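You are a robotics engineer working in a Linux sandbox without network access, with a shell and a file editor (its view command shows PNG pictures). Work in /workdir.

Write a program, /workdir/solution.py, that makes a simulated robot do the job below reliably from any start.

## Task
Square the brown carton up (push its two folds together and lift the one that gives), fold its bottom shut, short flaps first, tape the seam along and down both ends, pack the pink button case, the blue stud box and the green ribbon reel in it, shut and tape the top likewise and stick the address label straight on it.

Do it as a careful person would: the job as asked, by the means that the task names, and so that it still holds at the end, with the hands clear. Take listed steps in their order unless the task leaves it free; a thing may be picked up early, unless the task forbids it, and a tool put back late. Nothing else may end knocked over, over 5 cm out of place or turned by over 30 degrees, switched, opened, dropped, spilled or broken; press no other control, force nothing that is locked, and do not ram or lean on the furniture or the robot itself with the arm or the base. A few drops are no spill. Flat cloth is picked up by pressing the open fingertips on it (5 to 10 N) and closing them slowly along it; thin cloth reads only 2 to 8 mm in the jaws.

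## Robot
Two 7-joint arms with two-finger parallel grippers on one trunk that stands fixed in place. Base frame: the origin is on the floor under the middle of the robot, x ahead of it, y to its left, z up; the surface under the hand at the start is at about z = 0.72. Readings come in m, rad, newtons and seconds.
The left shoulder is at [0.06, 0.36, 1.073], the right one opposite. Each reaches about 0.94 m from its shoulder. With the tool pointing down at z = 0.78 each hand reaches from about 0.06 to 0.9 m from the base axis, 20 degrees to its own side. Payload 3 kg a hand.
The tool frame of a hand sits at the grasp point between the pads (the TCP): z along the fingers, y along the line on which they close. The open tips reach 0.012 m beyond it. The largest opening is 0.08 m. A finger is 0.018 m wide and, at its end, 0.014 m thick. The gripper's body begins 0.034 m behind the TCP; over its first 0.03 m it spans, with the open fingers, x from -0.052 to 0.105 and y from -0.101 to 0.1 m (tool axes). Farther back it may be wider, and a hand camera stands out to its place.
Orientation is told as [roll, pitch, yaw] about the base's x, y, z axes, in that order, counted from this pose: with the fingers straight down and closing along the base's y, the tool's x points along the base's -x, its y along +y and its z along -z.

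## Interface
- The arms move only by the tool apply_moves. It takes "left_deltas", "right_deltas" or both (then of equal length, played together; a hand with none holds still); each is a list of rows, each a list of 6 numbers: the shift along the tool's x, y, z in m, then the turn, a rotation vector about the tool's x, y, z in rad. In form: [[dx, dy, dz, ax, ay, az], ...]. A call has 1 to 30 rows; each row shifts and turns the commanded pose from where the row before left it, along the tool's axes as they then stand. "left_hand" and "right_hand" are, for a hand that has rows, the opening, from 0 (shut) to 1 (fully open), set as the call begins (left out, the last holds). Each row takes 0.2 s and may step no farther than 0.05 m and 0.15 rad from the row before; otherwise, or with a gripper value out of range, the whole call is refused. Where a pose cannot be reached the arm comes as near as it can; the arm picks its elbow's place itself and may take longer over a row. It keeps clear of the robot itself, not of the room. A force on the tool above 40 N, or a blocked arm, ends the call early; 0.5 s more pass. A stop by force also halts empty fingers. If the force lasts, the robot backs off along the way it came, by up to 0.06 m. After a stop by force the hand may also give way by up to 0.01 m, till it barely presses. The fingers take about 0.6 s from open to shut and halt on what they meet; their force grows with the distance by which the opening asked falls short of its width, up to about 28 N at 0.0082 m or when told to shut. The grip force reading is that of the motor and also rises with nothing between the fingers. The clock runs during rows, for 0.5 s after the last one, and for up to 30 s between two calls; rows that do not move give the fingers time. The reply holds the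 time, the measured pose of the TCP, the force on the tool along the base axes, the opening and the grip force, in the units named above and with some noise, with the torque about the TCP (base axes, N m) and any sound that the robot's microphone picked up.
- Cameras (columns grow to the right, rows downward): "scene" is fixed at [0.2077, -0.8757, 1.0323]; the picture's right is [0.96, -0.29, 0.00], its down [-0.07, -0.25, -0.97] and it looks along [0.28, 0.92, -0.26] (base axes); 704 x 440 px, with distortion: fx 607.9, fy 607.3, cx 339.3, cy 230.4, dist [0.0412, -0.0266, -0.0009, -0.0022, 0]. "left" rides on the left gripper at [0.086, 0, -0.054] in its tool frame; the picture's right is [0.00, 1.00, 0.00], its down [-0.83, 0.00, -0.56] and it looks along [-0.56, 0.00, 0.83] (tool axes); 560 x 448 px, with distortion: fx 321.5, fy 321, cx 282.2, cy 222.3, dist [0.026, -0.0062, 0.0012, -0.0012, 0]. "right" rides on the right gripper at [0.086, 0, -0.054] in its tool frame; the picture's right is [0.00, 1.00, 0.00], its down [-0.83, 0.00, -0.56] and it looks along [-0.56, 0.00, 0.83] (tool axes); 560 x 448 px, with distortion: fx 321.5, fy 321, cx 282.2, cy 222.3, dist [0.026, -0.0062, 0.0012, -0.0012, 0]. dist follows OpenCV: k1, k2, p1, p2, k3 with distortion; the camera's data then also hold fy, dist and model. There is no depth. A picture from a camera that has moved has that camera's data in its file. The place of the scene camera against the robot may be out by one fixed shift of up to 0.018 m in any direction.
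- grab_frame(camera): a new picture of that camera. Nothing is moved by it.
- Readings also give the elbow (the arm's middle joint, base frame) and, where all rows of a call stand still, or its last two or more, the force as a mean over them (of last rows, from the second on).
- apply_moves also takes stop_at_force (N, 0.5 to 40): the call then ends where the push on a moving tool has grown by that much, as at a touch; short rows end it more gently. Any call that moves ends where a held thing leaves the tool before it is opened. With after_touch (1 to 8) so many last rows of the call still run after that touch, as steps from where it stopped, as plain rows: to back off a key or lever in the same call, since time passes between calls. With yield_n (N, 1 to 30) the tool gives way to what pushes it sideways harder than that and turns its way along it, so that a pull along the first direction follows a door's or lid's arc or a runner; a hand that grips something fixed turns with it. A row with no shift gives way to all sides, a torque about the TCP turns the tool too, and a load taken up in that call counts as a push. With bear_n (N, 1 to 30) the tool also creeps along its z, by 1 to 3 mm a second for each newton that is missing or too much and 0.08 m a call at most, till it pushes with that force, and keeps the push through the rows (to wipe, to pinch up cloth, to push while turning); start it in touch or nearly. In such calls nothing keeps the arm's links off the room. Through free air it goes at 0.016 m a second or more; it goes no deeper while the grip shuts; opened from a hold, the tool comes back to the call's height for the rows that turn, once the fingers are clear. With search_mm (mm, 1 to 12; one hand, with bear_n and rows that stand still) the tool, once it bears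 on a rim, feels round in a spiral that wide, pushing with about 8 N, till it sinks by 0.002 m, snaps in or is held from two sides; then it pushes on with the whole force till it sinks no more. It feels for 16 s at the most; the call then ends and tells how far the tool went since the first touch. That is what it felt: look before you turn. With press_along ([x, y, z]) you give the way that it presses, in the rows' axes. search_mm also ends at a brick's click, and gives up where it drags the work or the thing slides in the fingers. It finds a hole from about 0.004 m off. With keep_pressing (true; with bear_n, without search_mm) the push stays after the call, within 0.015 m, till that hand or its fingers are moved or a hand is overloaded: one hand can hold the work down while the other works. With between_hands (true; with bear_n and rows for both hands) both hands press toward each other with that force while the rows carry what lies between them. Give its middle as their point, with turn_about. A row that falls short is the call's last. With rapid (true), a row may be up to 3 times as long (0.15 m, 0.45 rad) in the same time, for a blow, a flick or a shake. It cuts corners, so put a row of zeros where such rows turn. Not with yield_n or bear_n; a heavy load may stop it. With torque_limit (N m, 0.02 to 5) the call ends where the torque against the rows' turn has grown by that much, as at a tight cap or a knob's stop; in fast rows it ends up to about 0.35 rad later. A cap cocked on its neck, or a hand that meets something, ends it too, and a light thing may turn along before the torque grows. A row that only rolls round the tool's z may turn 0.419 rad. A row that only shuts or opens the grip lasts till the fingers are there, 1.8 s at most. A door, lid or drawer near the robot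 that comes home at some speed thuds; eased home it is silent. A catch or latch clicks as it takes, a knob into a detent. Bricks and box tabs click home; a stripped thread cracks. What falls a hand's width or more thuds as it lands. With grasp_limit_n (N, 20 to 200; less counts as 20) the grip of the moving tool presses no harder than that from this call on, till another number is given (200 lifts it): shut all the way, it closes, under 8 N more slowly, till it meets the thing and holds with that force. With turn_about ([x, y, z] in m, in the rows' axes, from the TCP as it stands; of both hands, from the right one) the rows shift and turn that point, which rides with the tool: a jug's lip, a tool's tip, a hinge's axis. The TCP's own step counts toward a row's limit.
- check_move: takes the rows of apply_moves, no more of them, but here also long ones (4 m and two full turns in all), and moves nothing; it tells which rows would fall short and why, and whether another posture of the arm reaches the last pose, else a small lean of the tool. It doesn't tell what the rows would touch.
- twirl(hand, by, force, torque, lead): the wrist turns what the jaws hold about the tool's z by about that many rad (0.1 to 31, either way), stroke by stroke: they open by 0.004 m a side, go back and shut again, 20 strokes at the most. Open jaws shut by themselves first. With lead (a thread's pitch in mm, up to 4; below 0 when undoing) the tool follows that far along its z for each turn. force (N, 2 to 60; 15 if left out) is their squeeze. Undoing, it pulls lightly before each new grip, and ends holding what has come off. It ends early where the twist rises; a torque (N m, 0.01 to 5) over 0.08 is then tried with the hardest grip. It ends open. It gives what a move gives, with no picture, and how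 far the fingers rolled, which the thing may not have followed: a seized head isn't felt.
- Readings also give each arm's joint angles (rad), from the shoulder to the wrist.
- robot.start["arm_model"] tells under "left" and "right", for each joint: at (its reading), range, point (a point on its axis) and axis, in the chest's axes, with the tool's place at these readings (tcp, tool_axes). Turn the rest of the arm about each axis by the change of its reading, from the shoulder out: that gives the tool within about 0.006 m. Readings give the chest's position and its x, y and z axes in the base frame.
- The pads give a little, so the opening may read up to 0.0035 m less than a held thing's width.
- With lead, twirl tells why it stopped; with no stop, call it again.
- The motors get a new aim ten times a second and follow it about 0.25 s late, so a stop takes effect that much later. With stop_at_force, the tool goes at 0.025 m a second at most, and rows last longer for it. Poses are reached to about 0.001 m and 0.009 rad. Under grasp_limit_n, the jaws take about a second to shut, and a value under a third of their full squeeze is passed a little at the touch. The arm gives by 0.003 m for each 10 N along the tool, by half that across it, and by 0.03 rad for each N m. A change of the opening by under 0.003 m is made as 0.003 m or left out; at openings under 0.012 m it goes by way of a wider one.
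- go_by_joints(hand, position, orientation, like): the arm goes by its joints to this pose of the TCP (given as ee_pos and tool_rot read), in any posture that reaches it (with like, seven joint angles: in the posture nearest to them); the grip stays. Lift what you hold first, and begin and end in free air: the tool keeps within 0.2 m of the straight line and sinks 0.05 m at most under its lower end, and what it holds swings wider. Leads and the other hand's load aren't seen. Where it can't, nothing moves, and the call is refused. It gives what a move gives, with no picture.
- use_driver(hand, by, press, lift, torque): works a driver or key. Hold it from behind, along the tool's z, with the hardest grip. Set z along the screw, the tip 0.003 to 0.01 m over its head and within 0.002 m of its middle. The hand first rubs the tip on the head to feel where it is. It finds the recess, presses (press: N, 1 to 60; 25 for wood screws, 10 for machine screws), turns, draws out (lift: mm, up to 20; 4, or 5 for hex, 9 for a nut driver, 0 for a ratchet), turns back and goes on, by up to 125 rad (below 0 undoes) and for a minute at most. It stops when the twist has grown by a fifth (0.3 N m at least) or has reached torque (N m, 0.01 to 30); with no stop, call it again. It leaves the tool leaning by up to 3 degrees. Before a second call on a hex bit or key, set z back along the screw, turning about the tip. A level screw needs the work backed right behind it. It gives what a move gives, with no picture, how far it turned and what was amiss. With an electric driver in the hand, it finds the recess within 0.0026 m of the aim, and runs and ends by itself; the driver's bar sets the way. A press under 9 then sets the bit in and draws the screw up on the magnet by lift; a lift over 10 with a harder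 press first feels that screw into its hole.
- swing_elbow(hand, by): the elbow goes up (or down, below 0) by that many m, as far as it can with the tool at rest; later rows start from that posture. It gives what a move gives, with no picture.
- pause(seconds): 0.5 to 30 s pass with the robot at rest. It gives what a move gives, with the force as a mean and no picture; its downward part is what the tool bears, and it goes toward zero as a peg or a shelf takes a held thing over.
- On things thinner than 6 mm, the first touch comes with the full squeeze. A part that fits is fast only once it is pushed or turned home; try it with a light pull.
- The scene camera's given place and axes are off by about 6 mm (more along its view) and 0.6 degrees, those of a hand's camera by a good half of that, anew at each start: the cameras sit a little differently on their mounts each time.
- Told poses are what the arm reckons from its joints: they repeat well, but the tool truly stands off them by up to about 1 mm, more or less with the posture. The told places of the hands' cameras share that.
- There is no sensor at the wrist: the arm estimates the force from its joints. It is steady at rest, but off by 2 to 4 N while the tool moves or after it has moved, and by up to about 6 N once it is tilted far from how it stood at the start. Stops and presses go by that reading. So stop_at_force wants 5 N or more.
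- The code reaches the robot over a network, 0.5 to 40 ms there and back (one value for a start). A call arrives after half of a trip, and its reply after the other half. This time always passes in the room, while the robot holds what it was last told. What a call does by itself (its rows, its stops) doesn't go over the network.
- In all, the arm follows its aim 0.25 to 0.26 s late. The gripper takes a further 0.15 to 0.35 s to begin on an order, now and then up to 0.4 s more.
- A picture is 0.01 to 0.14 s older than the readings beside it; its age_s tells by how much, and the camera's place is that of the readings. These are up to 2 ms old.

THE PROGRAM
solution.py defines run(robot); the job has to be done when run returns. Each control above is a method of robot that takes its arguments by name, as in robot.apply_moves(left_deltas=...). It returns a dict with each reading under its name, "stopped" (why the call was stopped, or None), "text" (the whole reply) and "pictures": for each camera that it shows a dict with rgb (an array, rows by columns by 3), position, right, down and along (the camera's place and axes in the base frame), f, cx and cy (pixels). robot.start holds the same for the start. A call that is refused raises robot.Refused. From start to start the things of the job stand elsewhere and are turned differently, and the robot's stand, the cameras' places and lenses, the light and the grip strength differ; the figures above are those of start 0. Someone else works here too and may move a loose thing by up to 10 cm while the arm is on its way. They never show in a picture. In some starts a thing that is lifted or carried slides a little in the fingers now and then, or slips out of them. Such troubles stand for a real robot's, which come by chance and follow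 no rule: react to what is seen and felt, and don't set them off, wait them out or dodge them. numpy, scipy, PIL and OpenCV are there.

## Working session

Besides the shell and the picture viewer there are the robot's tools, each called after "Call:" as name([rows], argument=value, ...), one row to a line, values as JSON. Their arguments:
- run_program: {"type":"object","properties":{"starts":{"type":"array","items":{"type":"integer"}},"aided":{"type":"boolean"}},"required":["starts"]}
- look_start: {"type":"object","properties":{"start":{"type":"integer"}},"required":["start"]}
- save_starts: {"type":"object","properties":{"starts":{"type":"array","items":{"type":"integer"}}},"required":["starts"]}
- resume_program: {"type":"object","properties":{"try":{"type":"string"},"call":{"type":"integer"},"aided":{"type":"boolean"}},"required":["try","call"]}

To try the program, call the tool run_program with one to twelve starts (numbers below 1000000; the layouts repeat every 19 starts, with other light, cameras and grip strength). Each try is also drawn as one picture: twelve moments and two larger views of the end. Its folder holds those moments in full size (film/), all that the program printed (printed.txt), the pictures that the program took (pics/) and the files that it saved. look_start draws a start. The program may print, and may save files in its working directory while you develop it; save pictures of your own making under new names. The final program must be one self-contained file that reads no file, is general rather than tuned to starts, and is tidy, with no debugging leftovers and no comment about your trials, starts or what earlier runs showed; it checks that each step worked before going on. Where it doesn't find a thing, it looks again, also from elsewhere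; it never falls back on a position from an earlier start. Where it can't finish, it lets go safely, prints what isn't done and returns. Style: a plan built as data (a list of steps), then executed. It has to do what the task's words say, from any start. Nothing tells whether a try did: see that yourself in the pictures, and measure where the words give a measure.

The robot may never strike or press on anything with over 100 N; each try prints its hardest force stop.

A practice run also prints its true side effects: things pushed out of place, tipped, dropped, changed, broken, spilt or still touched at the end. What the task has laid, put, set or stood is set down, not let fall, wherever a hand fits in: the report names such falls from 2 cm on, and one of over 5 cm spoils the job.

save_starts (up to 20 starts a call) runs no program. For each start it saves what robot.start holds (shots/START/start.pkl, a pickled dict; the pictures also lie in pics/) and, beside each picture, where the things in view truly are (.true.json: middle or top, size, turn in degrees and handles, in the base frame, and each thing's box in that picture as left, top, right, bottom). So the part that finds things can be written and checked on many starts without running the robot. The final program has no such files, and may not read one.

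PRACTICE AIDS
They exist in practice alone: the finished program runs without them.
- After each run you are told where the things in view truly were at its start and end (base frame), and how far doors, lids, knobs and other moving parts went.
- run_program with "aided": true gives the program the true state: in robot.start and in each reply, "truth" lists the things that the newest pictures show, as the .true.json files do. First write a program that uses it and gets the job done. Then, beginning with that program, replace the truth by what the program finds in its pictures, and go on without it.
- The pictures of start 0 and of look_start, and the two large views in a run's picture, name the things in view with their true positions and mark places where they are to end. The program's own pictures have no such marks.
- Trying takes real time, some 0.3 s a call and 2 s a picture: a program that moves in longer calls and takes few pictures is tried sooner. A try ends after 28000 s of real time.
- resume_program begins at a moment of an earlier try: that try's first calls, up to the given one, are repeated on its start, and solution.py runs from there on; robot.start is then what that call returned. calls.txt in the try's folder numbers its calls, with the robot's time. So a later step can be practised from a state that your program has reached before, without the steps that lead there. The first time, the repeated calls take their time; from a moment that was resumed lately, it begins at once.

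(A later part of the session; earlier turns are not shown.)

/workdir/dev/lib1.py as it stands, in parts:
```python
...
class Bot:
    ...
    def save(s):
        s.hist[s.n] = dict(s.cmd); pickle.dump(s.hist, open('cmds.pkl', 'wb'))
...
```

```bash
cd /workdir/src; cat c_rig.py; cat y_log.py; cat mk.sh lg.sh
```

```text
# ---------------------------------------------------------------- obstacles and motion

class Trouble(Exception):
    """A step did not go as it should."""


def require(condition, complaint):
    if not condition:
        raise Trouble(complaint)


Box = namedtuple("Box", "frame half")
Leg = namedtuple("Leg", "poses step gap hold", defaults=(0.02, None, 0))
Motion = namedtuple("Motion", "legs work note onward", defaults=((), None, {}))
STAND = [Box(shift(-0.1, 0, 0.54), vec(0.27, 0.6, 0.2)), Box(shift(-0.167, 0, 1.2), vec(0.05, 0.05, 0.5)),
         Box(shift(-0.09, 0, 1.55), vec(0.12, 0.06, 0.12))]
CREEP, GENTLE = 0.0018, 0.006
ROOMY = 0.04
TRAVEL_GAP = 0.028
ARMS_APART = 0.005
ELBOW_LEVER = 0.3
JOINT_WEIGHTS = vec(1, 1, 0.8, 0.8, 0.5, 0.4, 0.2)
REST = vec(-0.2, -0.6, 0, 2.45, 0, 1.29, -0.2)


def box_gap(balls, boxes):
    """Least distance of each set of balls from the boxes."""
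    gap = np.full(balls.shape[:-2], 1.0)
    flat = balls.reshape(-1, 4)
    for frame, half in boxes if len(flat) else ():
        beyond = np.abs((flat[:, :3] - frame[:3, 3]) @ frame[:3, :3]).T - half[:, None]
        outside = np.maximum(beyond, 0)
        distance = np.sqrt((outside * outside).sum(0)) + np.minimum(beyond.max(0), 0) - flat[:, 3]
        gap = np.minimum(gap, distance.reshape(balls.shape[:-1]).min(-1))
    return gap


def paths_of(legs):
    """Each hand's poses through the legs; a hand that a pose doesn't name stays where it is."""
    poses = [each for leg in legs for each in leg.poses]
    now = {hand: next(each[hand] for each in poses if hand in each) for hand in HANDS if any(hand in each for each in poses)}
    paths = {hand: [] for hand in now}
    for each in poses:
        now.update(each)
        for hand in now:
            paths[hand].append(now[hand])
    return paths


def with_lead_in(motion, keep):
    """Where a first pose is too near the shoulder to be taken by the joints, the motion begins farther out."""
    first = {hand: path[0] for hand, path in paths_of(motion.legs).items()}
    entry = dict(first)
    for hand, target in first.items():
        outward = (target @ shift(z=-FLANGE_TO_TCP))[:2, 3] - shoulder(hand)[:2]
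        for distance in () if hand in keep else (0, 0.025, 0.05, 0.075):
            entry[hand] = shift(*outward * distance / np.linalg.norm(outward)) @ target
            if len(postures(hand, entry[hand])) >= 30:
                break
        else:
            entry[hand] = target
    return motion._replace(legs=[motion.legs[0]._replace(poses=[entry, first] + motion.legs[0].poses)] + motion.legs[1:])


def merit(first, second, between=1.0):
    return min(first[0], second[0], between, ROOMY) + first[1] + second[1]


class Rig:
    """The robot, with what is known of the room around it."""

    def __init__(self, robot):
        self.robot = robot
        self.reading = dict(robot.start)
        self.aim = {hand: self.measured(hand) for hand in HANDS}
        self.load = {hand: NOTHING for hand in HANDS}
        self.obstacles = {"stand": STAND}
        self.sounds = []
        self.random = np.random.default_rng(0)

    def call(self, control, **arguments):
        try:
            reply = getattr(self.robot, control)(**arguments)
        except self.robot.Refused as refusal:
            raise Trouble(f"the robot refused {control}: {refusal}") from refusal
        self.reading.update(reply)
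        self.sounds += [sound.strip() for sound in str(reply.get("heard", "")).split(",") if sound]
        return reply

    def measured(self, hand):
        axes = Rotation.from_euler("xyz", self.reading[hand + "_tool_rot"]).as_matrix()
        return pose(self.reading[hand + "_ee_pos"], axes) @ DOWN

    def joints(self, hand):
        return vec(*self.reading[hand + "_joint angles"])

    def force(self, hand):
        return vec(*self.reading[hand + "_wrist_force"])

    def give(self, hand):
        """How far a hand is pushed off its aim."""
        return (self.measured(hand) - self.aim[hand])[:3, 3]

    def gap(self, hand):
        return self.reading[hand + "_finger_gap"]

    def wait(self, seconds):
        self.call("pause", seconds=seconds)

    def move(self, paths, gap=None, step=0.035, bumps=2):
        """Plays tool paths, {hand: [pose, ...]}. Where a slow one is stopped at a touch, it creeps on from there."""
        steps = subdivide(self.aim, paths, step, min(0.12, 0.03 + 5 * step))
        for first in range(0, max(map(len, steps.values())), 30):
            parts, arguments = {hand: poses[first:first + 30] for hand, poses in steps.items()}, {}
            for hand, part in parts.items():
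                arguments[hand + "_deltas"] = [difference(a, b).tolist() for a, b in zip([self.aim[hand]] + part, part)]
                if gap is not None:
                    arguments[hand + "_hand"] = gap / FULL_GAP
            reply = self.call("apply_moves", **arguments)
            if reply["stopped"] or "out of reach" in reply["text"]:
                self.aim = {hand: self.measured(hand) for hand in HANDS}
                require(bumps and step <= GENTLE and "force" in str(reply["stopped"]), reply["stopped"] or "a pose was out of reach")
                row = first + np.argmin(sum(vec(*(apart(self.aim[hand], each) for each in part)) for hand, part in parts.items()))
                self.move({hand: poses[row:row + 3] for hand, poses in steps.items()}, gap, CREEP, 0)
                self.move({hand: poses[row + 3:] or poses[-1:] for hand, poses in steps.items()}, gap, step, bumps - 1)
                return
            self.aim.update({hand: part[-1] for hand, part in parts.items()})

    def boxes(self, without=()):
        return [box for name, boxes in self.obstacles.items() if name not in without for box in boxes]

    def balls(self, hand, joints=None, gap=None):
        fingers = finger_balls(self.gap(hand) if gap is None else gap)
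        return arm_balls(hand, self.joints(hand) if joints is None else joints, np.vstack([fingers, self.load[hand]]))

    def tool_gap(self, balls, work=()):
        """Distance of a hand's balls from the room. At work, the hand may touch the work and its fingers the table."""
        body = len(HAND_BALLS)
        return np.minimum(box_gap(balls[..., :body, :], self.boxes(work)),
                          box_gap(balls[..., body:, :], self.boxes((*work, "table") if work else ())))

    def widest(self, hand, motion):
        gaps = [leg.gap for leg in motion.legs if leg.gap is not None and hand in leg.poses[-1]]
        return max(gaps, default=self.gap(hand))

    def hand_balls(self, motion):
        """The balls of each hand alone along a motion."""
        for hand, path in paths_of(motion.legs).items():
            poses = np.array(subdivide({hand: path[0]}, {hand: path + motion.onward.get(hand, [])}, 0.02, 0.15)[hand])
            balls = np.vstack([HAND_BALLS, finger_balls(self.widest(hand, motion)), self.load[hand]])
            yield placed_balls(poses[:, :3, 3], poses[:, :3, :3], balls)

    def hand_gap(self, motion):
        """Distance of the hands alone from the room: a quick test before the arms are planned."""
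        return min(self.tool_gap(balls, motion.work).min() for balls in self.hand_balls(motion))

    def sweeps(self, hand, first, steps, gap, work):
        """Follows a path from each first posture; gives (clearance, ease, posture, balls on the way), the best first."""
        found = []
        for joints in follow(hand, first, steps):
            balls = self.balls(hand, joints, gap)
            if not found:
                hand_room = min(self.tool_gap(balls[:, ARM_BALLS:], work).min(),
                                box_gap(balls[:, WRIST_BALLS:ARM_BALLS], self.boxes(work)).min())
            room = min(hand_room, box_gap(balls[:, BASE_BALLS:WRIST_BALLS], self.boxes()).min(), own_gap(balls).min())
            room = min(room, ELBOW_LEVER * (JOINT_HIGH[3] - joints[:, 3].max()) - 0.004)
            margin, swing = joint_margin(joints).min(), np.abs(np.diff(joints, axis=0)).max()
            ease = (0.03 * min(margin, 0.4) + 0.1 * min(margin, 0.1) - 0.02 * max(swing - 0.4, 0)
                    - 0.001 * np.abs(joints[0] - self.joints(hand)).sum())
            found.append((room, ease, joints[0], balls))
        return sorted(found, key=lambda sweep: -min(sweep[0], ROOMY) - sweep[1])

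    def rate(self, motion, keep=()):
        """The clearance that a motion leaves, and the best postures to begin it in; a hand without a part goes to rest.

        The hands in keep stay in the postures that they have.
        """
        paths = paths_of(motion.legs)
        starts = {hand: self.aim[hand] if hand in keep else path[0] for hand, path in paths.items()}
        steps = subdivide(starts, paths, 0.03, 0.14)
        sweeps = []
        for hand, path in paths.items():
            first = self.joints(hand)[None] if hand in keep else postures(hand, starts[hand])
            onward = subdivide({hand: path[-1]}, {hand: motion.onward.get(hand, path[-1:])}, 0.03, 0.14)[hand]
            first = first[::max(1, len(first) // 16)]
            sweeps.append(self.sweeps(hand, first, steps[hand] + onward, self.widest(hand, motion), motion.work) if len(first) else [])
            if not sweeps[-1]:
                return -1.0, None
        together = len(steps[hand]) + 1
        hands = (*paths, OTHER[hand])[:2]
        if len(paths) == 1:
            sweeps.append([(1.0, 0.0, REST, self.balls(OTHER[hand], None if OTHER[hand] in keep else REST))])
        best = (-9, None, None)
        for a, b in sorted(itertools.product(*sweeps), key=lambda pair: -merit(*pair)):
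            if merit(a, b) <= best[0]:
                break
            between = ball_gap(a[3][:together, BASE_BALLS:], b[3][:together, BASE_BALLS:]).min() - ARMS_APART
            if merit(a, b, between) > best[0]:
                goals = {hand: sweep[2] for hand, sweep in zip(hands, (a, b)) if hand not in keep}
                best = (merit(a, b, between), min(a[0], b[0], between), goals)
        return best[1:]

    def choose(self, motions, keep=(), enough=ROOMY / 2, tries=10):
        """The first motion that leaves enough room, else the roomiest: (clearance, postures, motion)."""
        motions = list(motions)
        quick = [min(self.hand_gap(motion), enough) for motion in motions]
        best = (-1.0, None, None)
        for index in np.argsort(-np.round(quick, 3), kind="stable")[:tries]:
            if best[0] >= quick[index] - 0.002:
                break
            motion = with_lead_in(motions[index], keep)
            room, goals = self.rate(motion, keep)
            if room > best[0]:
                best = (room, goals, motion)
        return best

    def clearance(self, hand, joints, others):
        balls = self.balls(hand, joints)
        return np.minimum.reduce([box_gap(balls[:, BASE_BALLS:], self.boxes()), own_gap(balls), ball_gap(balls, others)])

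    def route(self, hand, goal, standing, attempts):
        """Joint angles to pass on a clear way to one arm's goal, or None: two random trees are grown till they meet."""
        start, others = standing[hand], self.balls(OTHER[hand], standing[OTHER[hand]])[0]
        ends = np.array([start, goal])
        end_room = self.clearance(hand, ends, others)
        if ball_gap(self.balls(hand, goal), others)[0] < TRAVEL_GAP:
            return None

        def advance(first, last):
            """The farthest clear point on a straight leg; near a tight end the way may be as tight as that end."""
            leg = np.linspace(first, last, int(np.abs(last - first).max() / 0.04) + 2)
            away = np.abs(leg[:, None] - ends).max(-1)
            needed = np.minimum(TRAVEL_GAP, (end_room - 0.002 + 0.04 * away).min(1))
            blocked = np.flatnonzero(self.clearance(hand, leg, others) < needed)
            return leg[max(blocked[0] - 2, 0)] if len(blocked) else last

        def reaches(first, last):
            return advance(first, last) is last

        def grow(tree, target):
            branch = min(tree, key=lambda nodes: np.linalg.norm((nodes[-1] - target) * JOINT_WEIGHTS))
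            tree.append(branch + [advance(branch[-1], target)])
            return tree[-1]

        if reaches(start, goal):
            return [goal]
        trees = [[start]], [[goal]]
        for attempt in range(attempts):
            around = (start, goal, REST, (start + goal) / 2)[self.random.integers(4)]
            sample = around + self.random.normal(size=7) * self.random.uniform(0.15, 0.8)
            own = grow(trees[attempt % 2], np.clip(sample, JOINT_LOW + 0.25, JOINT_HIGH - 0.25))
            other = grow(trees[1 - attempt % 2], own[-1])
            if other[-1] is own[-1]:
                way = own + other[-2::-1] if attempt % 2 == 0 else other + own[-2::-1]
                short = [0]
                while short[-1] < len(way) - 1:
                    short.append(next((k for k in range(len(way) - 1, short[-1] + 1, -1) if reaches(way[short[-1]], way[k])),
                                      short[-1] + 1))
                return [way[k] for k in short[1:]]
        return None

    def travel(self, hand, route):
        """Goes by the joints, in legs short enough to stay on the checked way; by rows where a leg is refused."""
        for end in route:
            legs = np.linspace(self.joints(hand), end, math.ceil(np.abs(end - self.joints(hand)).max()) + 1)[1:]
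            for joints in np.clip(legs, JOINT_LOW + 0.2, JOINT_HIGH - 0.2):
                target = tool_pose(hand, joints)
                try:
                    reply = self.call("go_by_joints", hand=hand, position=target[:3, 3].tolist(), like=joints.tolist(),
                                      orientation=Rotation.from_matrix((target @ DOWN)[:3, :3]).as_euler("xyz").tolist())
                except Trouble:
                    self.move({hand: [tool_pose(hand, between) for between in np.linspace(self.joints(hand), joints, 10)[1:]]})
                    continue
                if reply["stopped"]:
                    self.aim = {each: self.measured(each) for each in HANDS}
                    raise Trouble(reply["stopped"])
                self.aim[hand] = target

    def routes(self, order, attempts):
        standing, routes = {hand: self.joints(hand) for hand in HANDS}, []
        for hand, goal in order:
            ways = [way for way in (self.route(hand, goal, standing, attempts) for _ in range(3 if attempts else 1)) if way]
            if not ways:
                return None
            routes.append((hand, min(ways, key=lambda way: np.abs(np.diff([standing[hand], *way], axis=0) * JOINT_WEIGHTS).sum())))
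            standing[hand] = goal
        return routes

    def take_postures(self, goals):
        """Brings the arms to joint goals one after the other, in an order for which there is a way, a straight one if possible."""
        goals = {hand: goal for hand, goal in goals.items() if goal is not REST or np.abs(self.joints(hand) - REST).max() > 0.2}
        if not goals:
            return
        orders = [list(goals.items()), list(goals.items())[::-1]][:len(goals)]
        orders += [[(hand, REST)] + order for order in orders for hand, _ in order[1:]]
        routes = next(filter(None, (self.routes(order, attempts) for attempts in (0, 40, 400) for order in orders)), None)
        require(routes, "the arms find no way to their places")
        for hand, route in routes:
            self.travel(hand, route)

    def park(self, *hands):
        self.take_postures({hand: REST for hand in hands})

    def prepare(self, motions, keep=(), least=0.0, **limits):
        """Chooses among motions and brings the hands to the first poses of the chosen one."""
        room, goals, motion = self.choose(motions, keep, **limits)
        if room < least:
            raise Trouble("there is no room for the hands")
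        for _ in range(3):
            self.take_postures(goals)
            goals = {hand: joints for hand, joints in goals.items() if np.abs(self.joints(hand) - joints).max() > 0.2}
            if not goals or self.rate(motion, HANDS)[0] > min(room, ROOMY / 2) - 0.005:
                return motion
        raise Trouble("the arms don't take the postures that they need")

    def play(self, legs):
        for leg in legs:
            self.move(paths_of([leg]), leg.gap, leg.step)
            if leg.hold:
                self.wait(leg.hold)

    def perform(self, motions, **limits):
        motion = self.prepare(motions, **limits)
        self.play(motion.legs)
        return motion

    def back_off(self, holding):
        """The hands leave whatever they touch: one that holds something goes up, an empty one first opens and draws back."""
        self.aim, paths = {hand: self.measured(hand) for hand in HANDS}, {}
        for hand in HANDS:
            if hand in holding:
                paths[hand] = [self.aim[hand], raised(self.aim[hand], 0.1)]
            elif box_gap(self.balls(hand)[:, ARM_BALLS:], self.boxes())[0] < ROOMY:
                self.move({hand: [self.aim[hand]]}, min(self.gap(hand) + 0.014, FULL_GAP))
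                paths[hand] = [self.aim[hand] @ shift(z=-0.03), raised(self.aim[hand] @ shift(z=-0.03), 0.08)]
        if paths:
            self.move(paths, step=0.01)

    def picture(self, camera):
        return self.call("grab_frame", camera=camera)["pictures"][camera]


# ======================= development harness
import sys, pickle, glob, re, time, builtins, traceback, io
np.set_printoptions(precision=4, suppress=True, linewidth=160)
_LOG = open("log.txt", "w")
def print(*a):
    _LOG.write(" ".join(str(x) for x in a) + "\n"); _LOG.flush()
    if str(a[0]).startswith(("Could", "Not done", "The carton", "Traceback")): builtins.print(*a)
def fm(v, k=3): return ' '.join('%.*f' % (k, x) for x in np.ravel(v))
class Dev:
    n = 0; loud = False; reps = {}; looks = []; truths = {}; last = {}; L = None; spent = {}
_call, _move, _prepare, _travel, _picture = Rig.call, Rig.move, Rig.prepare, Rig.travel, Rig.picture
def call(self, control, **a):
    t0 = time.time()
    try: rep = _call(self, control, **a); Dev.spent[control] = Dev.spent.get(control, 0) + time.time() - t0
    except Trouble as e: print('   REFUSED', Dev.n, str(e)[18:70], a.get('hand'), a.get('like') and fm(a['like'], 2)); raise
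    Dev.n += 1
    Dev.reps[Dev.n] = {k: v for k, v in self.reading.items() if k not in ('pictures', 'arm_model', 'text', 'truth')} | dict(control=control, aim=dict(self.aim))
    if control == 'grab_frame':
        T = {t['name']: t for t in rep.get('truth', []) or []}; Dev.truths[Dev.n] = T
        for p in rep['pictures'].values(): p['truth'] = T; p['n'] = Dev.n
        for n, t in T.items():
            if 'centre' in t and 'now' not in t:
                o = Dev.last.get(n)
                if o and np.abs(vec(*t['centre']) - o['centre']).max() > 0.004 and ('carton' not in n) and n != 'rubber pad' and not any(len(l) for l in self.load.values()): print('   (%d %s %s %s -> %s %s t%s)' % (Dev.n, n, fm(o['centre']), o['yaw'], fm(t['centre']), t['yaw'], t['tilt']))
                Dev.last[n] = t
    extra = [l for l in rep['text'].split('\n') if l and 'so far' not in l and not re.match(r'(t|left_|right_|chest|left joints|right joints|truth)[^:]*: [-\[\d]', l) and not l.startswith(('stopped', 'taken', 'heard'))]
    if rep.get('stopped') and 'stop_at_force' not in a: print('   STOP', Dev.n, rep['stopped'][:200])
    if control != 'grab_frame' and extra: print('   TEXT', Dev.n, [l[:150] for l in extra])
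    heard = [s for s in str(rep.get('heard', '')).replace(' ', '').split(',') if s and s != 'rip']
    if heard: print('   heard', Dev.n, heard)
    return rep
def move(self, paths, *a, **k):
    n = max(map(len, paths.values()))
    if Dev.loud and PEEK and n > 1 and k.get('step', a[1] if len(a) > 1 else 1) < 0.015:
        for i in range(n): move(self, {h: p[min(i, len(p) - 1):][:1] for h, p in paths.items()}, *a, **k)
        return
    r = _move(self, paths, *a, **k)
    for h in paths:
        e = (self.measured(h) - self.aim[h])[:3, 3] * 1000
        if Dev.loud or np.linalg.norm(e) > 9 or np.linalg.norm(self.force(h)) > 25:
            print(f"   [{Dev.n}] {h[0]} p={fm(self.measured(h)[:3,3])} e={fm(e,1)} F={fm(self.force(h),1)} g={self.gap(h)}" + (f" q={fm(self.joints(h),2)}" if joint_margin(self.joints(h)) < 0.1 else ''))
    if Dev.loud and PEEK and k.get('step', a[1] if len(a) > 1 else 1) < 0.015:
        T = self.picture(PEEK)['truth']; w = [t['now'] if 'back' not in n else 180 - t['now'] for n, t in T.items() if n.endswith('wall')]; c = T.get('brown carton')
        print('      wall', w[:1], c and (fm(c['centre']), c['yaw'], c['tilt']), [fm(t['centre']) for n, t in T.items() if n.endswith('back wall')])
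    return r
_choose = Rig.choose
def choose(self, *a, **k):
    r = _choose(self, *a, **k); Dev.room = r[0]; return r
def prepare(self, *a, **k):
    try: return _prepare(self, *a, **k)
    finally:
        if Dev.room < 0.012 or Dev.loud: print('   room', Dev.n, '%.0f' % (1000 * Dev.room))
def travel(self, hand, route):
    _travel(self, hand, route); d = np.abs(self.joints(hand) - route[-1]).max()
    if d > 0.2: print('   travel', Dev.n, hand, len(route), 'off %.2f' % d)
Rig.call, Rig.move, Rig.prepare, Rig.travel, Rig.choose = call, move, prepare, travel, choose
_view, _recognise, _discover, _tape_shares, _place_inside, _is_gone = Eyes.view, recognise, discover, tape_shares, place_inside, is_gone
def view(self, hand):
    v = _view(self, hand); v.n = Dev.n; return v
def truth_of(name, views, guess):
    T = {}
    for v in views: T.update(Dev.truths.get(v.n, {}))
    try: return t_state(name, T, guess), T
    except Exception: return None, T
def offs(a, b, name=''):
    d = np.linalg.inv(frame_of(a)) @ frame_of(b); return fm(d[:2, 3] * 1000, 0) + ('' if name == REEL else ' %.1f' % yaw_of(d))
_find_fit = find_fit
def find_fit(*a, **k): Dev.fit = _find_fit(*a, **k); return Dev.fit
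def recognise(name, views, guess, **k):
    r = _recognise(name, views, guess, **k); f = Dev.fit; s, T = truth_of(name, views, guess); kind = 'confirm' if sys._getframe(1).f_code.co_name == 'approach' else 'find'
    Dev.looks.append((kind, name, [v.n for v in views], guess, s, f))
    if name == 'held gun' and 'red tape gun' in T: t = T['red tape gun']; print('   gun truth', t['centre'], t['yaw'], t['tilt'], 'fit', fm(carry(f.frame, (-0.1415, 0, -0.0505))))
    bad = s is not None and r[1] is not None and apart(frame_of(s), f.frame, 0 if name == REEL else 0.1) > 0.005
    if kind == 'find' and (r[1] is not None or len(Dev.rivals) < 2) or kind == 'confirm' and not same_place(name, guess, r[1]) or bad:
        print('   %s %d %s s%.2f/%.2f off %s' % (kind, Dev.n, name.split()[0], f.support, f.score, offs(guess, f.frame, name)), fm(f.angles, 0), 'NONE' if r[1] is None else '', ('ERR ' + offs(s, f.frame, name)) if bad else '')
    return r
_identify = Job.identify
def identify(self, guesses): Dev.rivals = guesses; return _identify(self, guesses)
def discover(name, views, table):
    f = _discover(name, views, table); s = None if name == 'leaflet' else truth_of(name, views, f)[0]
    if f is None or Dev.step or s is not None and apart(s, f, 0 if name == REEL else 0.1) > 0.004: print('   discover', name, None if f is None else fm(f[:2, 3]), '' if s is None or f is None else 'err ' + offs(s, f))
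    return f
def tape_shares(*a): r = _tape_shares(*a); print('   tape', Dev.n, fm(r, 2)); return r
def place_inside(*a): r = _place_inside(*a); print('   inside', Dev.n, r and fm(r)); return r
def is_gone(name, *a):
    r = _is_gone(name, *a)
    if r: print('   GONE', Dev.n, name)
    return r
Eyes.view, Job.identify = view, identify
class _P(pickle.Pickler):
    def persistent_id(self, o):
        if isinstance(o, tuple) and hasattr(o, '_fields'): return (type(o).__name__, tuple(o))
        if isinstance(o, Rig): return ('rig', ())
class _U(pickle.Unpickler):
    def persistent_load(self, i): return Dev.rig if i[0] == 'rig' else globals()[i[0]](*i[1])
def dumps(o): f = io.BytesIO(); _P(f).dump(o); return f.getvalue()
def loads(b): return _U(io.BytesIO(b)).load()
def snapshot(job, index):
    return dumps(dict(index=index, job={k: v for k, v in vars(job).items() if k not in ('rig', 'eyes', 'views')}, eyes={k: v for k, v in vars(job.eyes).items() if k != 'rig'},
                      rig={k: getattr(job.rig, k) for k in ('aim', 'load', 'obstacles')}))
def run(robot):
    job = Job(robot); Dev.rig = job.rig; states = {}; first = 0; t0 = time.time()
    if RESUME:
        here = robot.start['t']
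        for f in sorted(glob.glob('/workdir/runs/%s*/states.pkl' % RESUME)):
            old = pickle.load(open(f, 'rb'))
            for n, (t, b) in old.items():
                if abs(t - here) < 0.3 and np.abs(loads(b)['rig']['aim']['left'][:3, 3] - robot.start['left_ee_pos']).max() < 0.02:
                    s = loads(b); first = s['index']; Dev.n = n; vars(job).update(s['job']); vars(job.eyes).update(s['eyes']); vars(job.rig).update(s['rig']); states = {k: v for k, v in old.items() if k < n}
        print('resumed', Dev.n, first)
        if job.gun_rest is None: job.gun_rest = job.where['tape gun']; job.eyes.errors = pickle.load(open('/tmp/off/cal_%s.pkl' % RESUME, 'rb'))
    def logged(index, step):
        def action(job, *a):
            print('== %d @%d t=%.0f (%.0fs) %s' % (index, Dev.n, job.rig.reading['t'], time.time() - t0, step.title))
            if Dev.step != index: states[Dev.n] = (job.rig.reading['t'], snapshot(job, index)); pickle.dump(states, open('states.pkl', 'wb'))
            Dev.step = index; Dev.loud = index in LOUD
            if index >= STOP: raise SystemExit
            r = step.action(job, *a)
            if index == 0: print('   places', ' | '.join('%s %.0f' % (fm(f[:2, 3]), yaw_of(f)) for f in job.places), 'clutter', [fm(b.frame[:2, 3], 2) + ' ' + fm(b.half[:2], 2) for b in job.rig.obstacles['clutter']])
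            if SCENE: job.rig.picture('scene')
            return r
        return step._replace(action=action)
    Dev.step = None
    try:
        if 'experiment' in globals(): experiment(job)
        else: execute(job, [logged(i, s) for i, s in enumerate(PLAN)][first:])
    except SystemExit: pass
    except Exception: print(traceback.format_exc())
    finally:
        print('== end @%d t=%.0f (%.0fs) cpu %.0f' % (Dev.n, job.rig.reading['t'], time.time() - t0, time.process_time()), {k: round(v) for k, v in Dev.spent.items()})
        open('data.pkl', 'wb').write(dumps(dict(reps=Dev.reps, looks=Dev.looks, truths=Dev.truths)))
# mk.sh aided|real [RESUME='082' LOUD=(3,) STOP=9 SCENE=1]
cd /workdir/src; mode=$1; shift
{ cat [a-w]_*.py; cat x_aided.py; echo; echo "RESUME=None; LOUD=(); STOP=99; SCENE=0; PEEK=None"; for a in "$@"; do echo "$a"; done; cat y_log.py; } > ../solution.py; python3 -m py_compile ../solution.py
# lg.sh [run no] [start]: logs of the last (or given) run
cd /workdir/runs; n=${1:-$(ls | tail -1 | cut -c1-3)}
for d in ${n}_start${2:-*}; do echo "--- $d"; cut -c1-${W:-200} $d/log.txt; done
```

```bash
cd /workdir/src; cat f_motions.py
```

```text
# ---------------------------------------------------------------- motions; each function gives its variants, the best first

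SQUEEZE = 0.0055
PALM_LEANS = (12, 16, 6)
SQUARED = shift(y=-0.045)
OVER_THE_TOP = (108, 115, 122, 130)
REEL_PITCH = 10
AT_CARTON = ("carton",)


def drag_motions(start, end):
    """Both hands press on the flat carton and slide it over the table."""
    for ahead, lean in ((0, 0), (0.03, 0), (0.06, 0), (0.06, 15)):
        def press(frame, lift=0.0):
            return {"left": pointing(frame @ shift(0, 0.05, 0.006 + lift), -90),
                    "right": pointing(frame @ shift(ahead, -0.2, 0.009 + lift) @ turn(X, lean), -90)}

        yield Motion([Leg([press(start, 0.12), press(start, 0.02)], gap=0.048), Leg([press(start)], 0.003),
                      Leg([press(blend(start, end, part)) for part in np.linspace(0.2, 1, 5)], 0.008),
                      Leg([press(end, 0.12)])], AT_CARTON)


def fold_finger(flat, angle, reach, lean):
    """The right fingertips' edge at the fold that gives, when its wall has been turned up by the angle."""
    along = RIGHT_FOLD + SHORT_WALL + np.interp(angle, (66, 100), (0, SQUARED[1, 3])) - reach * cos(angle)
    return {"right": pointing(flat @ shift(0, along, BOARD + reach * sin(angle)) @ turn(X, lean), -90, FINGER_HALF_WIDTH)}


def square_motions(flat):
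    """The folds are pushed together; the right one gives and is lifted over the top, so that it springs back square.

    The left hand stays till the right one presses from above; the wall that rises against it shifts the carton.
    """
    def left(along, height, lean=5):
        return {"left": pointing(flat @ shift(0, LEFT_FOLD + along, height) @ turn(X, -lean), -90, -FINGER_HALF_WIDTH)}

    def right(angle, reach, lean=20, lift=0.0):
        return fold_finger(raised(flat, lift), angle, reach, lean)

    yield Motion([
        Leg([left(0.01, height) | right(0, 0.151, 14, height) for height in (0.13, 0.02)], gap=0.048),
        Leg([left(0.01, 0.004) | right(0, 0.151, 14, 0.0035)], 0.004),
        Leg([left(-0.005, 0.0035) | right(0, 0.135, 14, 0.003)], CREEP),
        Leg([left(-0.005, 0.0035) | right(5, 0.135, 16), left(-0.004, 0.0035) | right(10, 0.136, 18),
             left(-0.002, 0.004, 6) | right(20, 0.139), left(0, 0.0045, 8) | right(30, 0.14)], 0.004),
        Leg([left(0, 0.006, 9) | right(42, 0.1405), left(-0.002, 0.009, 11) | right(55, 0.141),
             left(-0.003, 0.0125, 12) | right(66, 0.1415)], 0.006),
        Leg([right(80, 0.143), right(90, 0.144), right(102, 0.144)], 0.003), Leg([right(102, 0.137)], CREEP),
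        Leg([left(0.012, 0.0125, 12)], 0.004), Leg([left(0.03, 0.12, 12), left(0.08, 0.22, 12)]),
        *(Leg([right(angle, 0.1375, 20 - (angle - 100) / 3)], 0.006) for angle in OVER_THE_TOP),
        Leg([right(125, 0.16, 12), right(100, 0.165), right(100, 0.25)], 0.012)], AT_CARTON)


def palms(body, point, spin, depth, lean):
    """Both hands' fingertips on the short walls of a body; the wrists lean that far toward the spin from its z."""
    result = {}
    for hand in HANDS:
        wall = body @ shift(point[0], SIDE[hand] * HALF_LENGTH, point[1]) @ turn(Y, spin - 90) @ turn(X, 90 * SIDE[hand])
        result[hand] = wall @ shift(FINGER_HALF_WIDTH, 0, depth) @ turn(Y, -lean) @ fingertip(FINGER_HALF_WIDTH)
    return result


def squeezed_carry(bodies, point, spin, lean, gap):
    """Takes a body between both hands at its first pose and sets it down at its last; the second leg is the squeeze."""
    def at(body, depth):
        return palms(body, point, spin, depth, lean)

    first, last = bodies[0], bodies[-1]
    return Motion([Leg([at(raised(first, 0.09), -0.032), at(first, -0.028)], gap=gap),
                   Leg([at(first, -0.012), at(first, SQUEEZE)], 0.003),
                   Leg([at(body, SQUEEZE) for body in bodies[1:-1]], 0.01),
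                   Leg([at(last, SQUEEZE), at(last, -0.008)], 0.004),
                   Leg([at(last, -0.022), at(raised(last, 0.1), -0.03)])], AT_CARTON)


def quarter_turn(start, end, half_x, half_z, lift):
    """Poses of a body's middle while it is tipped away from the robot, just clear of the table."""
    def at(angle, above):
        return raised(blend(start, end, angle / 90), above + half_z * cos(angle) + half_x * sin(angle)) @ turn(Y, angle)

    return [at(0, 0)] + [at(angle, lift) for angle in range(0, 91, 10)] + [at(90, 0)]


def stand_motions(start, end):
    """The lying tube is stood on its top flaps."""
    bodies = quarter_turn(start, end, HALF_TUBE, HALF_WIDTH, 0.012)
    return (squeezed_carry(bodies, (-0.025, height), spin, lean, 0.04)
            for lean in PALM_LEANS for height, spin in ((0.029, -25), (0.032, -33), (0.035, -40)))


def lay_motions(start, end):
    """The carton, taped bottom up, is laid on its side with its open end toward the robot."""
    bodies = quarter_turn(start, end, HALF_WIDTH, (BOTTOM_UP + BOARD / 2) / 2, 0.012)
    return (squeezed_carry(bodies, (-0.05, 0.056), spin, lean, 0.014) for lean in PALM_LEANS for spin in (-75, -85, -65))


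def raise_motions(start, end):
    """One hand pinches the upper flap of the lying carton and turns it upright."""
    half = (BOTTOM_UP + BOARD / 2) / 2
    bodies = quarter_turn(start, end, half, HALF_WIDTH, 0.02)
    for slant, spin, hand in itertools.product((30, 15, 45, 0), (90, -90), HANDS):
        grip = shift(0.016 - half, 0, HALF_WIDTH - BOARD / 2) @ turn(Z, -SIDE[hand] * slant) @ turn(Y, 90) @ turn(Z, spin)
        first, last = bodies[0] @ grip, raised(bodies[-1] @ grip, 0.006)
        yield Motion([Leg([{hand: raised(first, 0.03) @ shift(z=-0.07)}, {hand: first @ shift(z=-0.045)}], gap=0.034),
                      Leg([{hand: first}], 0.01), Leg([{hand: first}], gap=0, hold=1),
                      Leg([{hand: body @ grip} for body in bodies[1:-1]], 0.012), Leg([{hand: last}], 0.004),
                      Leg([{hand: last}], gap=0.03, hold=1), Leg([{hand: last @ shift(z=-0.08)}])], AT_CARTON, hand)


def turned(frame, heading):
    return place(*frame[:3, 3], yaw_of(heading))


def push_motions(carton, goal):
    """The standing carton is slid and turned between the fingertips, which keep clear of short flaps that stand up."""
    bodies = [blend(carton.frame, goal, part) for part in np.linspace(0, 1, 6)]
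    leans = (62,) if np.min(carton.short) > 60 else (25, 12)
    return (squeezed_carry(bodies, (0, carton.rim - 0.04), spin, lean, 0.06) for lean in leans for spin in (25, 0, 40))


def tuck_motions(carton):
    """Both short flaps are folded in, well past square, and held there."""
    def at(inward, height):
        return {hand: pointing(hinge(carton, 90 * SIDE[hand]) @ shift(-inward, 0, height), -90 * SIDE[hand], 0, -0.055 * SIDE[hand])
                for hand in HANDS}

    arc = [at(reach * sin(angle), reach * cos(angle)) for angle, reach in ((0, .05), (20, .048), (40, .045), (60, .04), (75, .037))]
    deepest = at(0.024, -0.033) if carton.rim == BOTTOM_UP else at(0.029, -0.028)
    yield Motion([Leg([at(-0.025, 0.11), at(-0.025, 0.05)], gap=FULL_GAP),
                  Leg(arc + [at(0.035, 0), at(0.033, -0.018), deepest], 0.007, hold=8),
                  Leg([at(0.035, -0.015), at(0.04, 0), at(0.04, 0.04), at(0.02, 0.11)], 0.015)], AT_CARTON)


def long_flap_motions(carton, face, leans, entry, fold, hold, leave):
    """Each hand folds a long flap, from outside (face 1) or inside (-1), through (angle, reach, off) stations."""
    for lean, sides, far_spin in itertools.product(leans, ((180, 0), (0, 180)), (0, 180)):
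        def at(angle, reach, off, lift=0.0):
            result = {}
            for hand, side in zip(HANDS, sides):
                axes = turn(Y, lean + max(angle, 0) / 10) @ turn(Z, side or far_spin)
                corner = FINGER_HALF_WIDTH * np.clip(8 * face * vec(cos(angle), 0, sin(angle)) @ axes[:3, 0], -1, 1)
                point = raised(hinge(carton, side), lift) @ on_flap(angle, reach, face * (off + BOARD / 2))
                result[hand] = pointing(point @ axes, 0, corner)
            return result

        yield Motion([Leg([at(*entry[0], lift=0.05)] + [at(*station) for station in entry], gap=0.048),
                      Leg([at(*station) for station in fold], 0.01, hold=hold),
                      Leg([at(*station) for station in leave], 0.015)], AT_CARTON)


def close_motions(carton):
    """The long flaps are folded down onto the short ones and held there."""
    first = min(np.min(carton.long), 10) - 2
    fold = [(angle, 0.05 - max(angle, 0) / 18000, 0) for angle in np.linspace(first, 90, 9)] + [(90, 0.045, -0.003)]
    return long_flap_motions(carton, 1, (39, 33), [(first, 0.075, 0.022), (first, 0.055, 0.014)], fold, 9,
                             [(70, 0.045, 0), (50, 0.045, 0), (30, 0.05, 0), (20, 0.1, 0.01)])


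def spread_motions(carton):
    """The long flaps are folded outward, so that a hand can reach down between them."""
    return long_flap_motions(carton, -1, (36, 29), [(0, 0.09, 0.02), (0, 0.055, 0.02)],
                             [(angle, 0.052, 0) for angle in range(0, -106, -15)], 4,
                             [(-90, 0.055, 0), (-60, 0.06, 0.003), (-30, 0.09, 0.008), (-20, 0.13, 0.008)])


def ways_to_take(name):
    """Grips counted from the middle of one of the goods, with the fingers' play, the thing's spin and the hand.

    A box is taken aslant near one end: under an upright hand, its other end then reaches down to the carton's floor.
    """
    half = GOODS[name]
    grips = [pointing(shift(0.014 - half[0], 0, half[2] - 0.014) @ turn(Y, -pitch)) for pitch in (24, 12, 0)]
    if name == REEL:
        grips = [pointing(shift(z=half[2] - 0.016) @ turn(Y, pitch)) for pitch in (REEL_PITCH, 0, 22)]
    return itertools.product(grips, (0.01, 0.005), range(0, 360, 30 if name == REEL else 180), HANDS)


def take_legs(name, hand, tool, play):
    return [Leg([{hand: raised(tool, 0.13)}, {hand: raised(tool, 0.035)}], gap=2 * GOODS[name][1] + 2 * play),
            Leg([{hand: tool}], 0.008), Leg([{hand: tool}], gap=0, hold=1)]


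def pick_motions(name, frame):
    """Takes one of the goods for packing; the note names the hand and the grip."""
    for grip, play, spin, hand in ways_to_take(name):
        tool = frame @ turn(Z, spin) @ grip
        yield Motion(take_legs(name, hand, tool, play) + [Leg([{hand: raised(tool, 0.15)}])], (name,), (hand, grip))


def transfer_motions(name, start, end, lift):
    """Carries one of the goods to another place on the table, no higher than the lift."""
    for grip, play, spin, hand in ways_to_take(name):
        tools = [blend(start, end, part) @ turn(Z, spin) @ grip for part in np.linspace(0, 1, 5)]
        last = raised(tools[-1], 0.002)
        yield Motion(take_legs(name, hand, tools[0], play) + [
            Leg([{hand: raised(tool, lift)} for tool in tools] + [{hand: raised(last, 0.012)}]), Leg([{hand: last}], 0.005),
            Leg([{hand: last}], gap=2 * GOODS[name][1] + 0.012, hold=1), Leg([{hand: raised(last, 0.13)}])], (name,), hand)


def slide_motions(name, start, end):
    """Presses the fingertips on one of the goods and slides it, where they find no room beside it."""
    for lean, spin, hand in itertools.product((0, -25, 25), range(0, 360, 45), HANDS):
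        def at(part, height):
            top = blend(start, end, part) @ shift(z=GOODS[name][2] + height) @ turn(Z, spin)
            return {hand: pointing(top @ turn(Y, lean), 0, -FINGER_HALF_WIDTH * np.sign(lean))}

        yield Motion([Leg([at(0, 0.12), at(0, 0.012)], gap=0.02), Leg([at(0, -0.0015)], CREEP),
                      Leg([at(part, -0.0015) for part in np.linspace(0.25, 1, 4)], 0.004), Leg([at(1, 0.12)])], (name,))


def pack_motions(name, carton, ends, hand, grip):
    """Lowers a box to one of the carton's ends, or the reel onto the boxes, between the short flaps' ways; the note names the end."""
    half = GOODS[name]
    corners = carry(pointing(np.eye(4)) @ np.linalg.inv(grip), list(itertools.product(*zip(-half, half))))
    along = max(HALF_LENGTH - BOARD - 0.002 - corners[:, 0].max(), 0.016)
    entry, inside, pitch = (0.008, 0.001, REEL_PITCH) if name == REEL else (max(along - 0.012, 0.018), along, 0)
    for end in ends:
        def at(offset, height):
            return {hand: pointing(carton.frame @ turn(Z, 90 * end) @ shift(offset, 0, height) @ turn(Y, pitch))}

        yield Motion([Leg([at(entry, 0.24), at(entry, 0.1)], 0.015), Leg([at(entry, 0.072), at(inside, 0.066), at(inside, 0.06)], 0.005),
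                      Leg([at(inside, 0.06)], gap=2 * half[1] + 0.012, hold=1), Leg([at(inside, 0.1), at(entry, 0.22)], 0.015)],
                     AT_CARTON, end)


def put_back_motions(hand, tool, gap, work):
    last = {hand: raised(tool, 0.001)}
    for height in (0.15, 0.08):
        high = {hand: raised(tool, height)}
        yield Motion([Leg([high, {hand: raised(tool, 0.02)}]), Leg([last], 0.004), Leg([last], gap=gap, hold=1), Leg([high])], (work,))


def gun_motions(gun, gap):
    """Goes down to the gun's handle, takes or lets go of it, and rises again."""
    def at(height, ahead=0.0):
        return {"right": raised(gun @ shift(ahead) @ GUN_GRIP, height)}

    for ahead in (0, 0.06):
        yield Motion([Leg([at(0.2, ahead), at(0.08)], gap=None if gap else 0.05), Leg([at(0.02)]), Leg([at(0)], 0.003),
                      Leg([at(0)], gap=gap, hold=1), Leg([at(0.08), at(0.2, ahead)])], ("gun", "table"), ("right", GUN_GRIP))


ROLLER = 0.012
ON_WALL = HALF_LENGTH + ROLLER
TAIL = 0.042
TACK = [(ON_WALL + 0.015, 0.04, 96), (ON_WALL + 0.01, -TAIL, 96), (ON_WALL - 0.0065, -TAIL, 96)]
CLIMB = [(ON_WALL - 0.008, 0, 96), (0.111, 0.006, 96), (0.106, 0.009, 96), (0.098, 0.009, 95), (0.08, 0.009, 85)]
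ALONG = [(0.06, 0.009, 65), (0.03, 0.008, 50), (-0.09, 0.008, 38)]
DESCEND = [(-HALF_LENGTH, 0.009, 35), (-0.116, 0.007, 35), (-ON_WALL, 0.001, 35), (-ON_WALL, -0.006, 35),
           (0.0027 - ON_WALL, -0.012, 35), (0.0027 - ON_WALL, -TAIL, 35)]
CUT = [(0.0027 - ON_WALL, -TAIL, slope) for slope in (46, 50, 54, 58)]
LEAVE = [(-0.13, -0.04, 54), (-0.125, 0.02, 56), (-0.03, 0.1, 60)]


def roller_poses(carton, grip, stations):
    """Stations are (place along the seam, height over the lid, slope of the gun) of the roller."""
    return [{"right": lid(carton) @ shift(0, along, height) @ turn(Z, 90) @ turn(Y, slope) @ turn(X, 90) @ grip}
            for along, height, slope in stations]


def holder(carton, along, heading, lean, height):
    """The left hand with a finger on either long flap, beside the tape."""
    point = lid(carton) @ shift(0, along, height) @ turn(Z, heading) @ turn(Y, lean)
    return {"left": pointing(point, 180, FINGER_HALF_WIDTH)}


def gun_look_motions(carton):
    """The left hand's camera looks at the gun's handle, across the fingers that hold it, where the tape begins."""
    first, *onward = (each["right"] for each in roller_poses(carton, GUN_GRIP, TACK + CLIMB + ALONG + DESCEND + CUT))
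    handle = carry(first @ np.linalg.inv(GUN_GRIP), (-0.23, 0.033, 0))
    for tilt, heading in itertools.product((80, 65), (-90, -75, -105, -60)):
        yield Motion([Leg([{"left": viewpoint(handle, 0.3, tilt, yaw_of(carton.frame) + heading), "right": first}])],
                     AT_CARTON, None, {"right": onward})


def tape_start_motions(carton, grip):
    """The left hand holds the flaps shut while the tape is tacked to the near end and drawn up onto the lid."""
    onward = {"right": [each["right"] for each in roller_poses(carton, grip, ALONG + DESCEND + CUT + LEAVE)]}
    tack = roller_poses(carton, grip, TACK)
    for heading, lean in ((225, 25), (225, 32), (215, 20), (235, 30)):
        def hold(height):
            return holder(carton, -0.05, heading, lean, height)

        yield Motion([Leg([hold(0.08) | tack[0]]), Leg([hold(0.08), hold(0.01)], 0.015, FULL_GAP), Leg([hold(-0.005)], 0.005),
                      Leg(tack[1:2], 0.012), Leg(tack[2:], 0.004, hold=0.5), Leg(roller_poses(carton, grip, CLIMB), 0.004),
                      Leg([hold(0.03), {"left": shift(-0.02, 0.03) @ hold(0.08)["left"]}], 0.015)], AT_CARTON, None, onward)


def tape_end_motions(carton, grip):
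    """The left hand holds the carton from behind the gun while the tape is rolled down the far end and cut."""
    for heading, lean in ((90, 30), (90, 40), (105, 25), (75, 35)):
        def hold(height):
            return holder(carton, 0.06, heading, lean, height)

        yield Motion([Leg([hold(0.08) | roller_poses(carton, grip, ALONG)[-1]]), Leg([hold(0.08), hold(0.01)], 0.015, FULL_GAP),
                      Leg([hold(-0.005)], 0.005), Leg(roller_poses(carton, grip, DESCEND), 0.004),
                      *(Leg([each], 0.004) for each in roller_poses(carton, grip, CUT)),
                      Leg(roller_poses(carton, grip, LEAVE[:2]), 0.01), Leg([hold(0.03), {"left": shift(0, 0.05) @ hold(0.1)["left"]}]),
                      Leg(roller_poses(carton, grip, LEAVE[2:]))], AT_CARTON)


def label_grip(spin):
    return shift(0.016 - LABEL_HALF[0], 0, 0.005) @ turn(Y, 135) @ turn(Z, spin) @ fingertip()


def peel_motions(label):
    """Pinches the end of the label that juts out of the feeder and peels it off; the note is the hand's spin."""
    for spin in (90, -90):
        def at(ahead, lift, back=0.0):
            return {"left": label @ shift(ahead, 0, lift) @ label_grip(spin) @ shift(z=-back)}

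        yield Motion([Leg([at(0, 0.03, 0.05), at(0, 0, 0.03)], gap=0.036), Leg([at(0, 0)], 0.006), Leg([at(0, 0)], gap=0, hold=1),
                      Leg([at(0.002, 0.02), at(0.008, 0.05), at(0.02, 0.12)], 0.005)], ("feeder", "table"), spin)


def stick_motions(carton, spin):
    """Trails the hanging label onto the lid, along the seam, and lets go; the note is where it then lies."""
    hanging = 2 * LABEL_HALF[0] - 0.016
    for aside, heading in itertools.product((-0.025, 0.025), (-90, 90)):
        target = lid(carton) @ shift(aside) @ turn(Z, heading)

        def at(height, back=0.0):
            along = LABEL_HALF[0] - math.sqrt(hanging ** 2 - min(height, 0.08) ** 2) - back
            return {"left": target @ shift(along, 0, height) @ turn(Y, 135) @ turn(Z, spin) @ fingertip()}

        yield Motion([Leg([at(0.16), at(0.09)], 0.015), Leg([at(height) for height in (0.08, 0.07, 0.055, 0.04, 0.025, 0.012)], 0.005),
                      Leg([at(0.017)], gap=0.012, hold=1), Leg([at(0.017, 0.04)], 0.004),
                      Leg([{"left": raised(at(0.017, 0.05)["left"], 0.08)}])], AT_CARTON, target)


def press_motions(label):
    """Dabs the label down all over with the fingertips."""
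    for spin, hand in itertools.product((0, 180), HANDS):
        def at(along, height):
            return {hand: pointing(label @ shift(along, 0, height), spin)}

        dabs = [at(along, height) for along in (0, 0.023, 0.046, -0.023, -0.046) for height in (0.008, -0.003, -0.003, 0.008)]
        yield Motion([Leg([at(0, 0.08), at(0, 0.02)], gap=0.03), Leg(dabs, 0.005), Leg([at(0, 0.1)])], AT_CARTON)


def look_motions(target, distance, views):
    """Views are {hand: (tilt, heading)} of cameras that look at the target."""
    for view in views:
        yield Motion([Leg([{hand: viewpoint(target, distance, *angles) for hand, angles in view.items()}], gap=FULL_GAP)])
```

```bash
cd /workdir; W=160 bash src/lg.sh; ls runs/091_start16/pics | head -40
```

```text
--- 091_start16
resumed 138 7
== 7 @138 t=242 (0s) take the tape gun
   find 143 tape s0.48/0.30 off 1 0 -0.1   
   confirm 149 tape s0.36/0.13 off 3 2 0.9   ERR 4 2 0.8
== 8 @154 t=269 (28s) tape the bottom
   room 160 51
   [161] l p=0.515 0.216 1.231 e=0.3 0.1 -0.2 F=0.5 -0.1 1.8 g=0.0802
   [161] r p=0.456 0.023 1.105 e=-0.2 0.2 0.3 F=0.3 -1.3 -3.1 g=0.022
   gun truth [0.46, 0.036, 1.065] -102.0 90 fit 0.459 0.037 1.066
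   find 162 held s0.38/0.07 off -1 -1 0.2   
   room 169 37
   [170] l p=0.390 -0.202 0.984 e=-0.1 0.3 0.1 F=0.9 -1.2 1.1 g=0.0802
   [170] r p=0.457 0.022 1.103 e=0.0 -0.3 -0.2 F=1.3 -2.4 -4.5 g=0.022
   [171] l p=0.390 -0.203 0.916 e=0.3 -0.1 2.3 F=1.0 -0.9 6.8 g=0.0798
   [172] l p=0.390 -0.203 0.903 e=0.5 -0.7 4.9 F=0.1 -0.7 9.8 g=0.0794
   [173] r p=0.455 0.018 1.021 e=-0.8 0.2 0.1 F=2.8 -2.7 -1.3 g=0.022
   [174] r p=0.452 0.003 1.022 e=0.6 1.2 0.9 F=3.7 2.7 -4.2 g=0.022
   [177] r p=0.431 -0.063 1.081 e=-0.2 0.1 2.0 F=3.4 -1.9 4.7 g=0.022
   [178] l p=0.370 -0.172 0.984 e=0.2 0.6 0.3 F=0.2 -1.5 0.0 g=0.0802
   [184] r p=0.341 -0.358 1.034 e=-0.6 0.3 1.7 F=0.7 -1.3 3.8 g=0.022
   room 186 59
   [187] l p=0.418 -0.100 0.984 e=-0.0 0.4 -0.1 F=0.1 0.9 0.0 g=0.0802
   [187] r p=0.341 -0.357 1.034 e=-0.6 0.4 1.8 F=0.9 -2.3 2.9 g=0.022
   [188] l p=0.418 -0.101 0.913 e=-0.4 -0.3 -0.3 F=0.5 1.7 1.1 g=0.0802
   [189] l p=0.419 -0.100 0.903 e=0.9 0.6 4.8 F=0.4 2.5 14.4 g=0.0798
   [190] r p=0.330 -0.393 0.977 e=-1.7 -1.5 1.1 F=1.6 -6.0 -0.1 g=0.022
   [191] r p=0.338 -0.366 0.999 e=-1.6 -1.2 1.1 F=3.1 -8.1 -4.4 g=0.022
   heard 192 ['snap']
   [192] r p=0.341 -0.356 1.006 e=-1.7 -1.4 0.7 F=1.9 -9.0 -2.7 g=0.022
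   [193] r p=0.344 -0.346 1.076 e=-1.4 -0.1 0.8 F=2.2 -3.7 -3.7 g=0.022
   [194] l p=0.419 -0.050 1.004 e=0.5 0.3 -0.1 F=1.4 -0.9 0.3 g=0.0802
   [195] r p=0.376 -0.244 1.161 e=-0.4 -0.2 0.8 F=2.6 -5.3 -2.8 g=0.022
== 9 @195 t=361 (207s) put the tape gun back
   (209 red tape gun 0.460 0.036 1.065 -102.0 -> 0.464 -0.451 0.749 2.0 t0)
   find 209 tape s0.48/0.30 off 1 -2 -0.6   
== 10 @209 t=386 (250s) check the bottom tape
   find 215 carton s0.20/0.58 off -3 -1 1.5 82 85 90 90 88  
   tape 220 1.00 1.00 1.00
== 11 @220 t=400 (267s) set the carton straight
== end @220 t=400 (267s) cpu 8 {'go_by_joints': 103, 'apply_moves': 144, 'grab_frame': 8, 'pause': 5}
168_right.json
168_right.png
174_right.json
174_right.png
181_right.json
181_right.png
195_left.json
195_left.png
248_right.json
248_right.png
253_left.json
253_left.png
254_right.json
254_right.png
259_left.json
259_left.png
260_right.json
260_right.png
```

```bash
cd /workdir; python3 -c "
from PIL import Image
import glob
fs=['runs/091_start16/pics/%s.png'%n for n in ('195_left','253_left','254_right','259_left','260_right')]
im=Image.new('RGB',(560*3,448*2))
for i,f in enumerate(fs): im.paste(Image.open(f),(560*(i%3),448*(i//3)))
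im.save('/tmp/m.png')"
```

```text
(no output)
```

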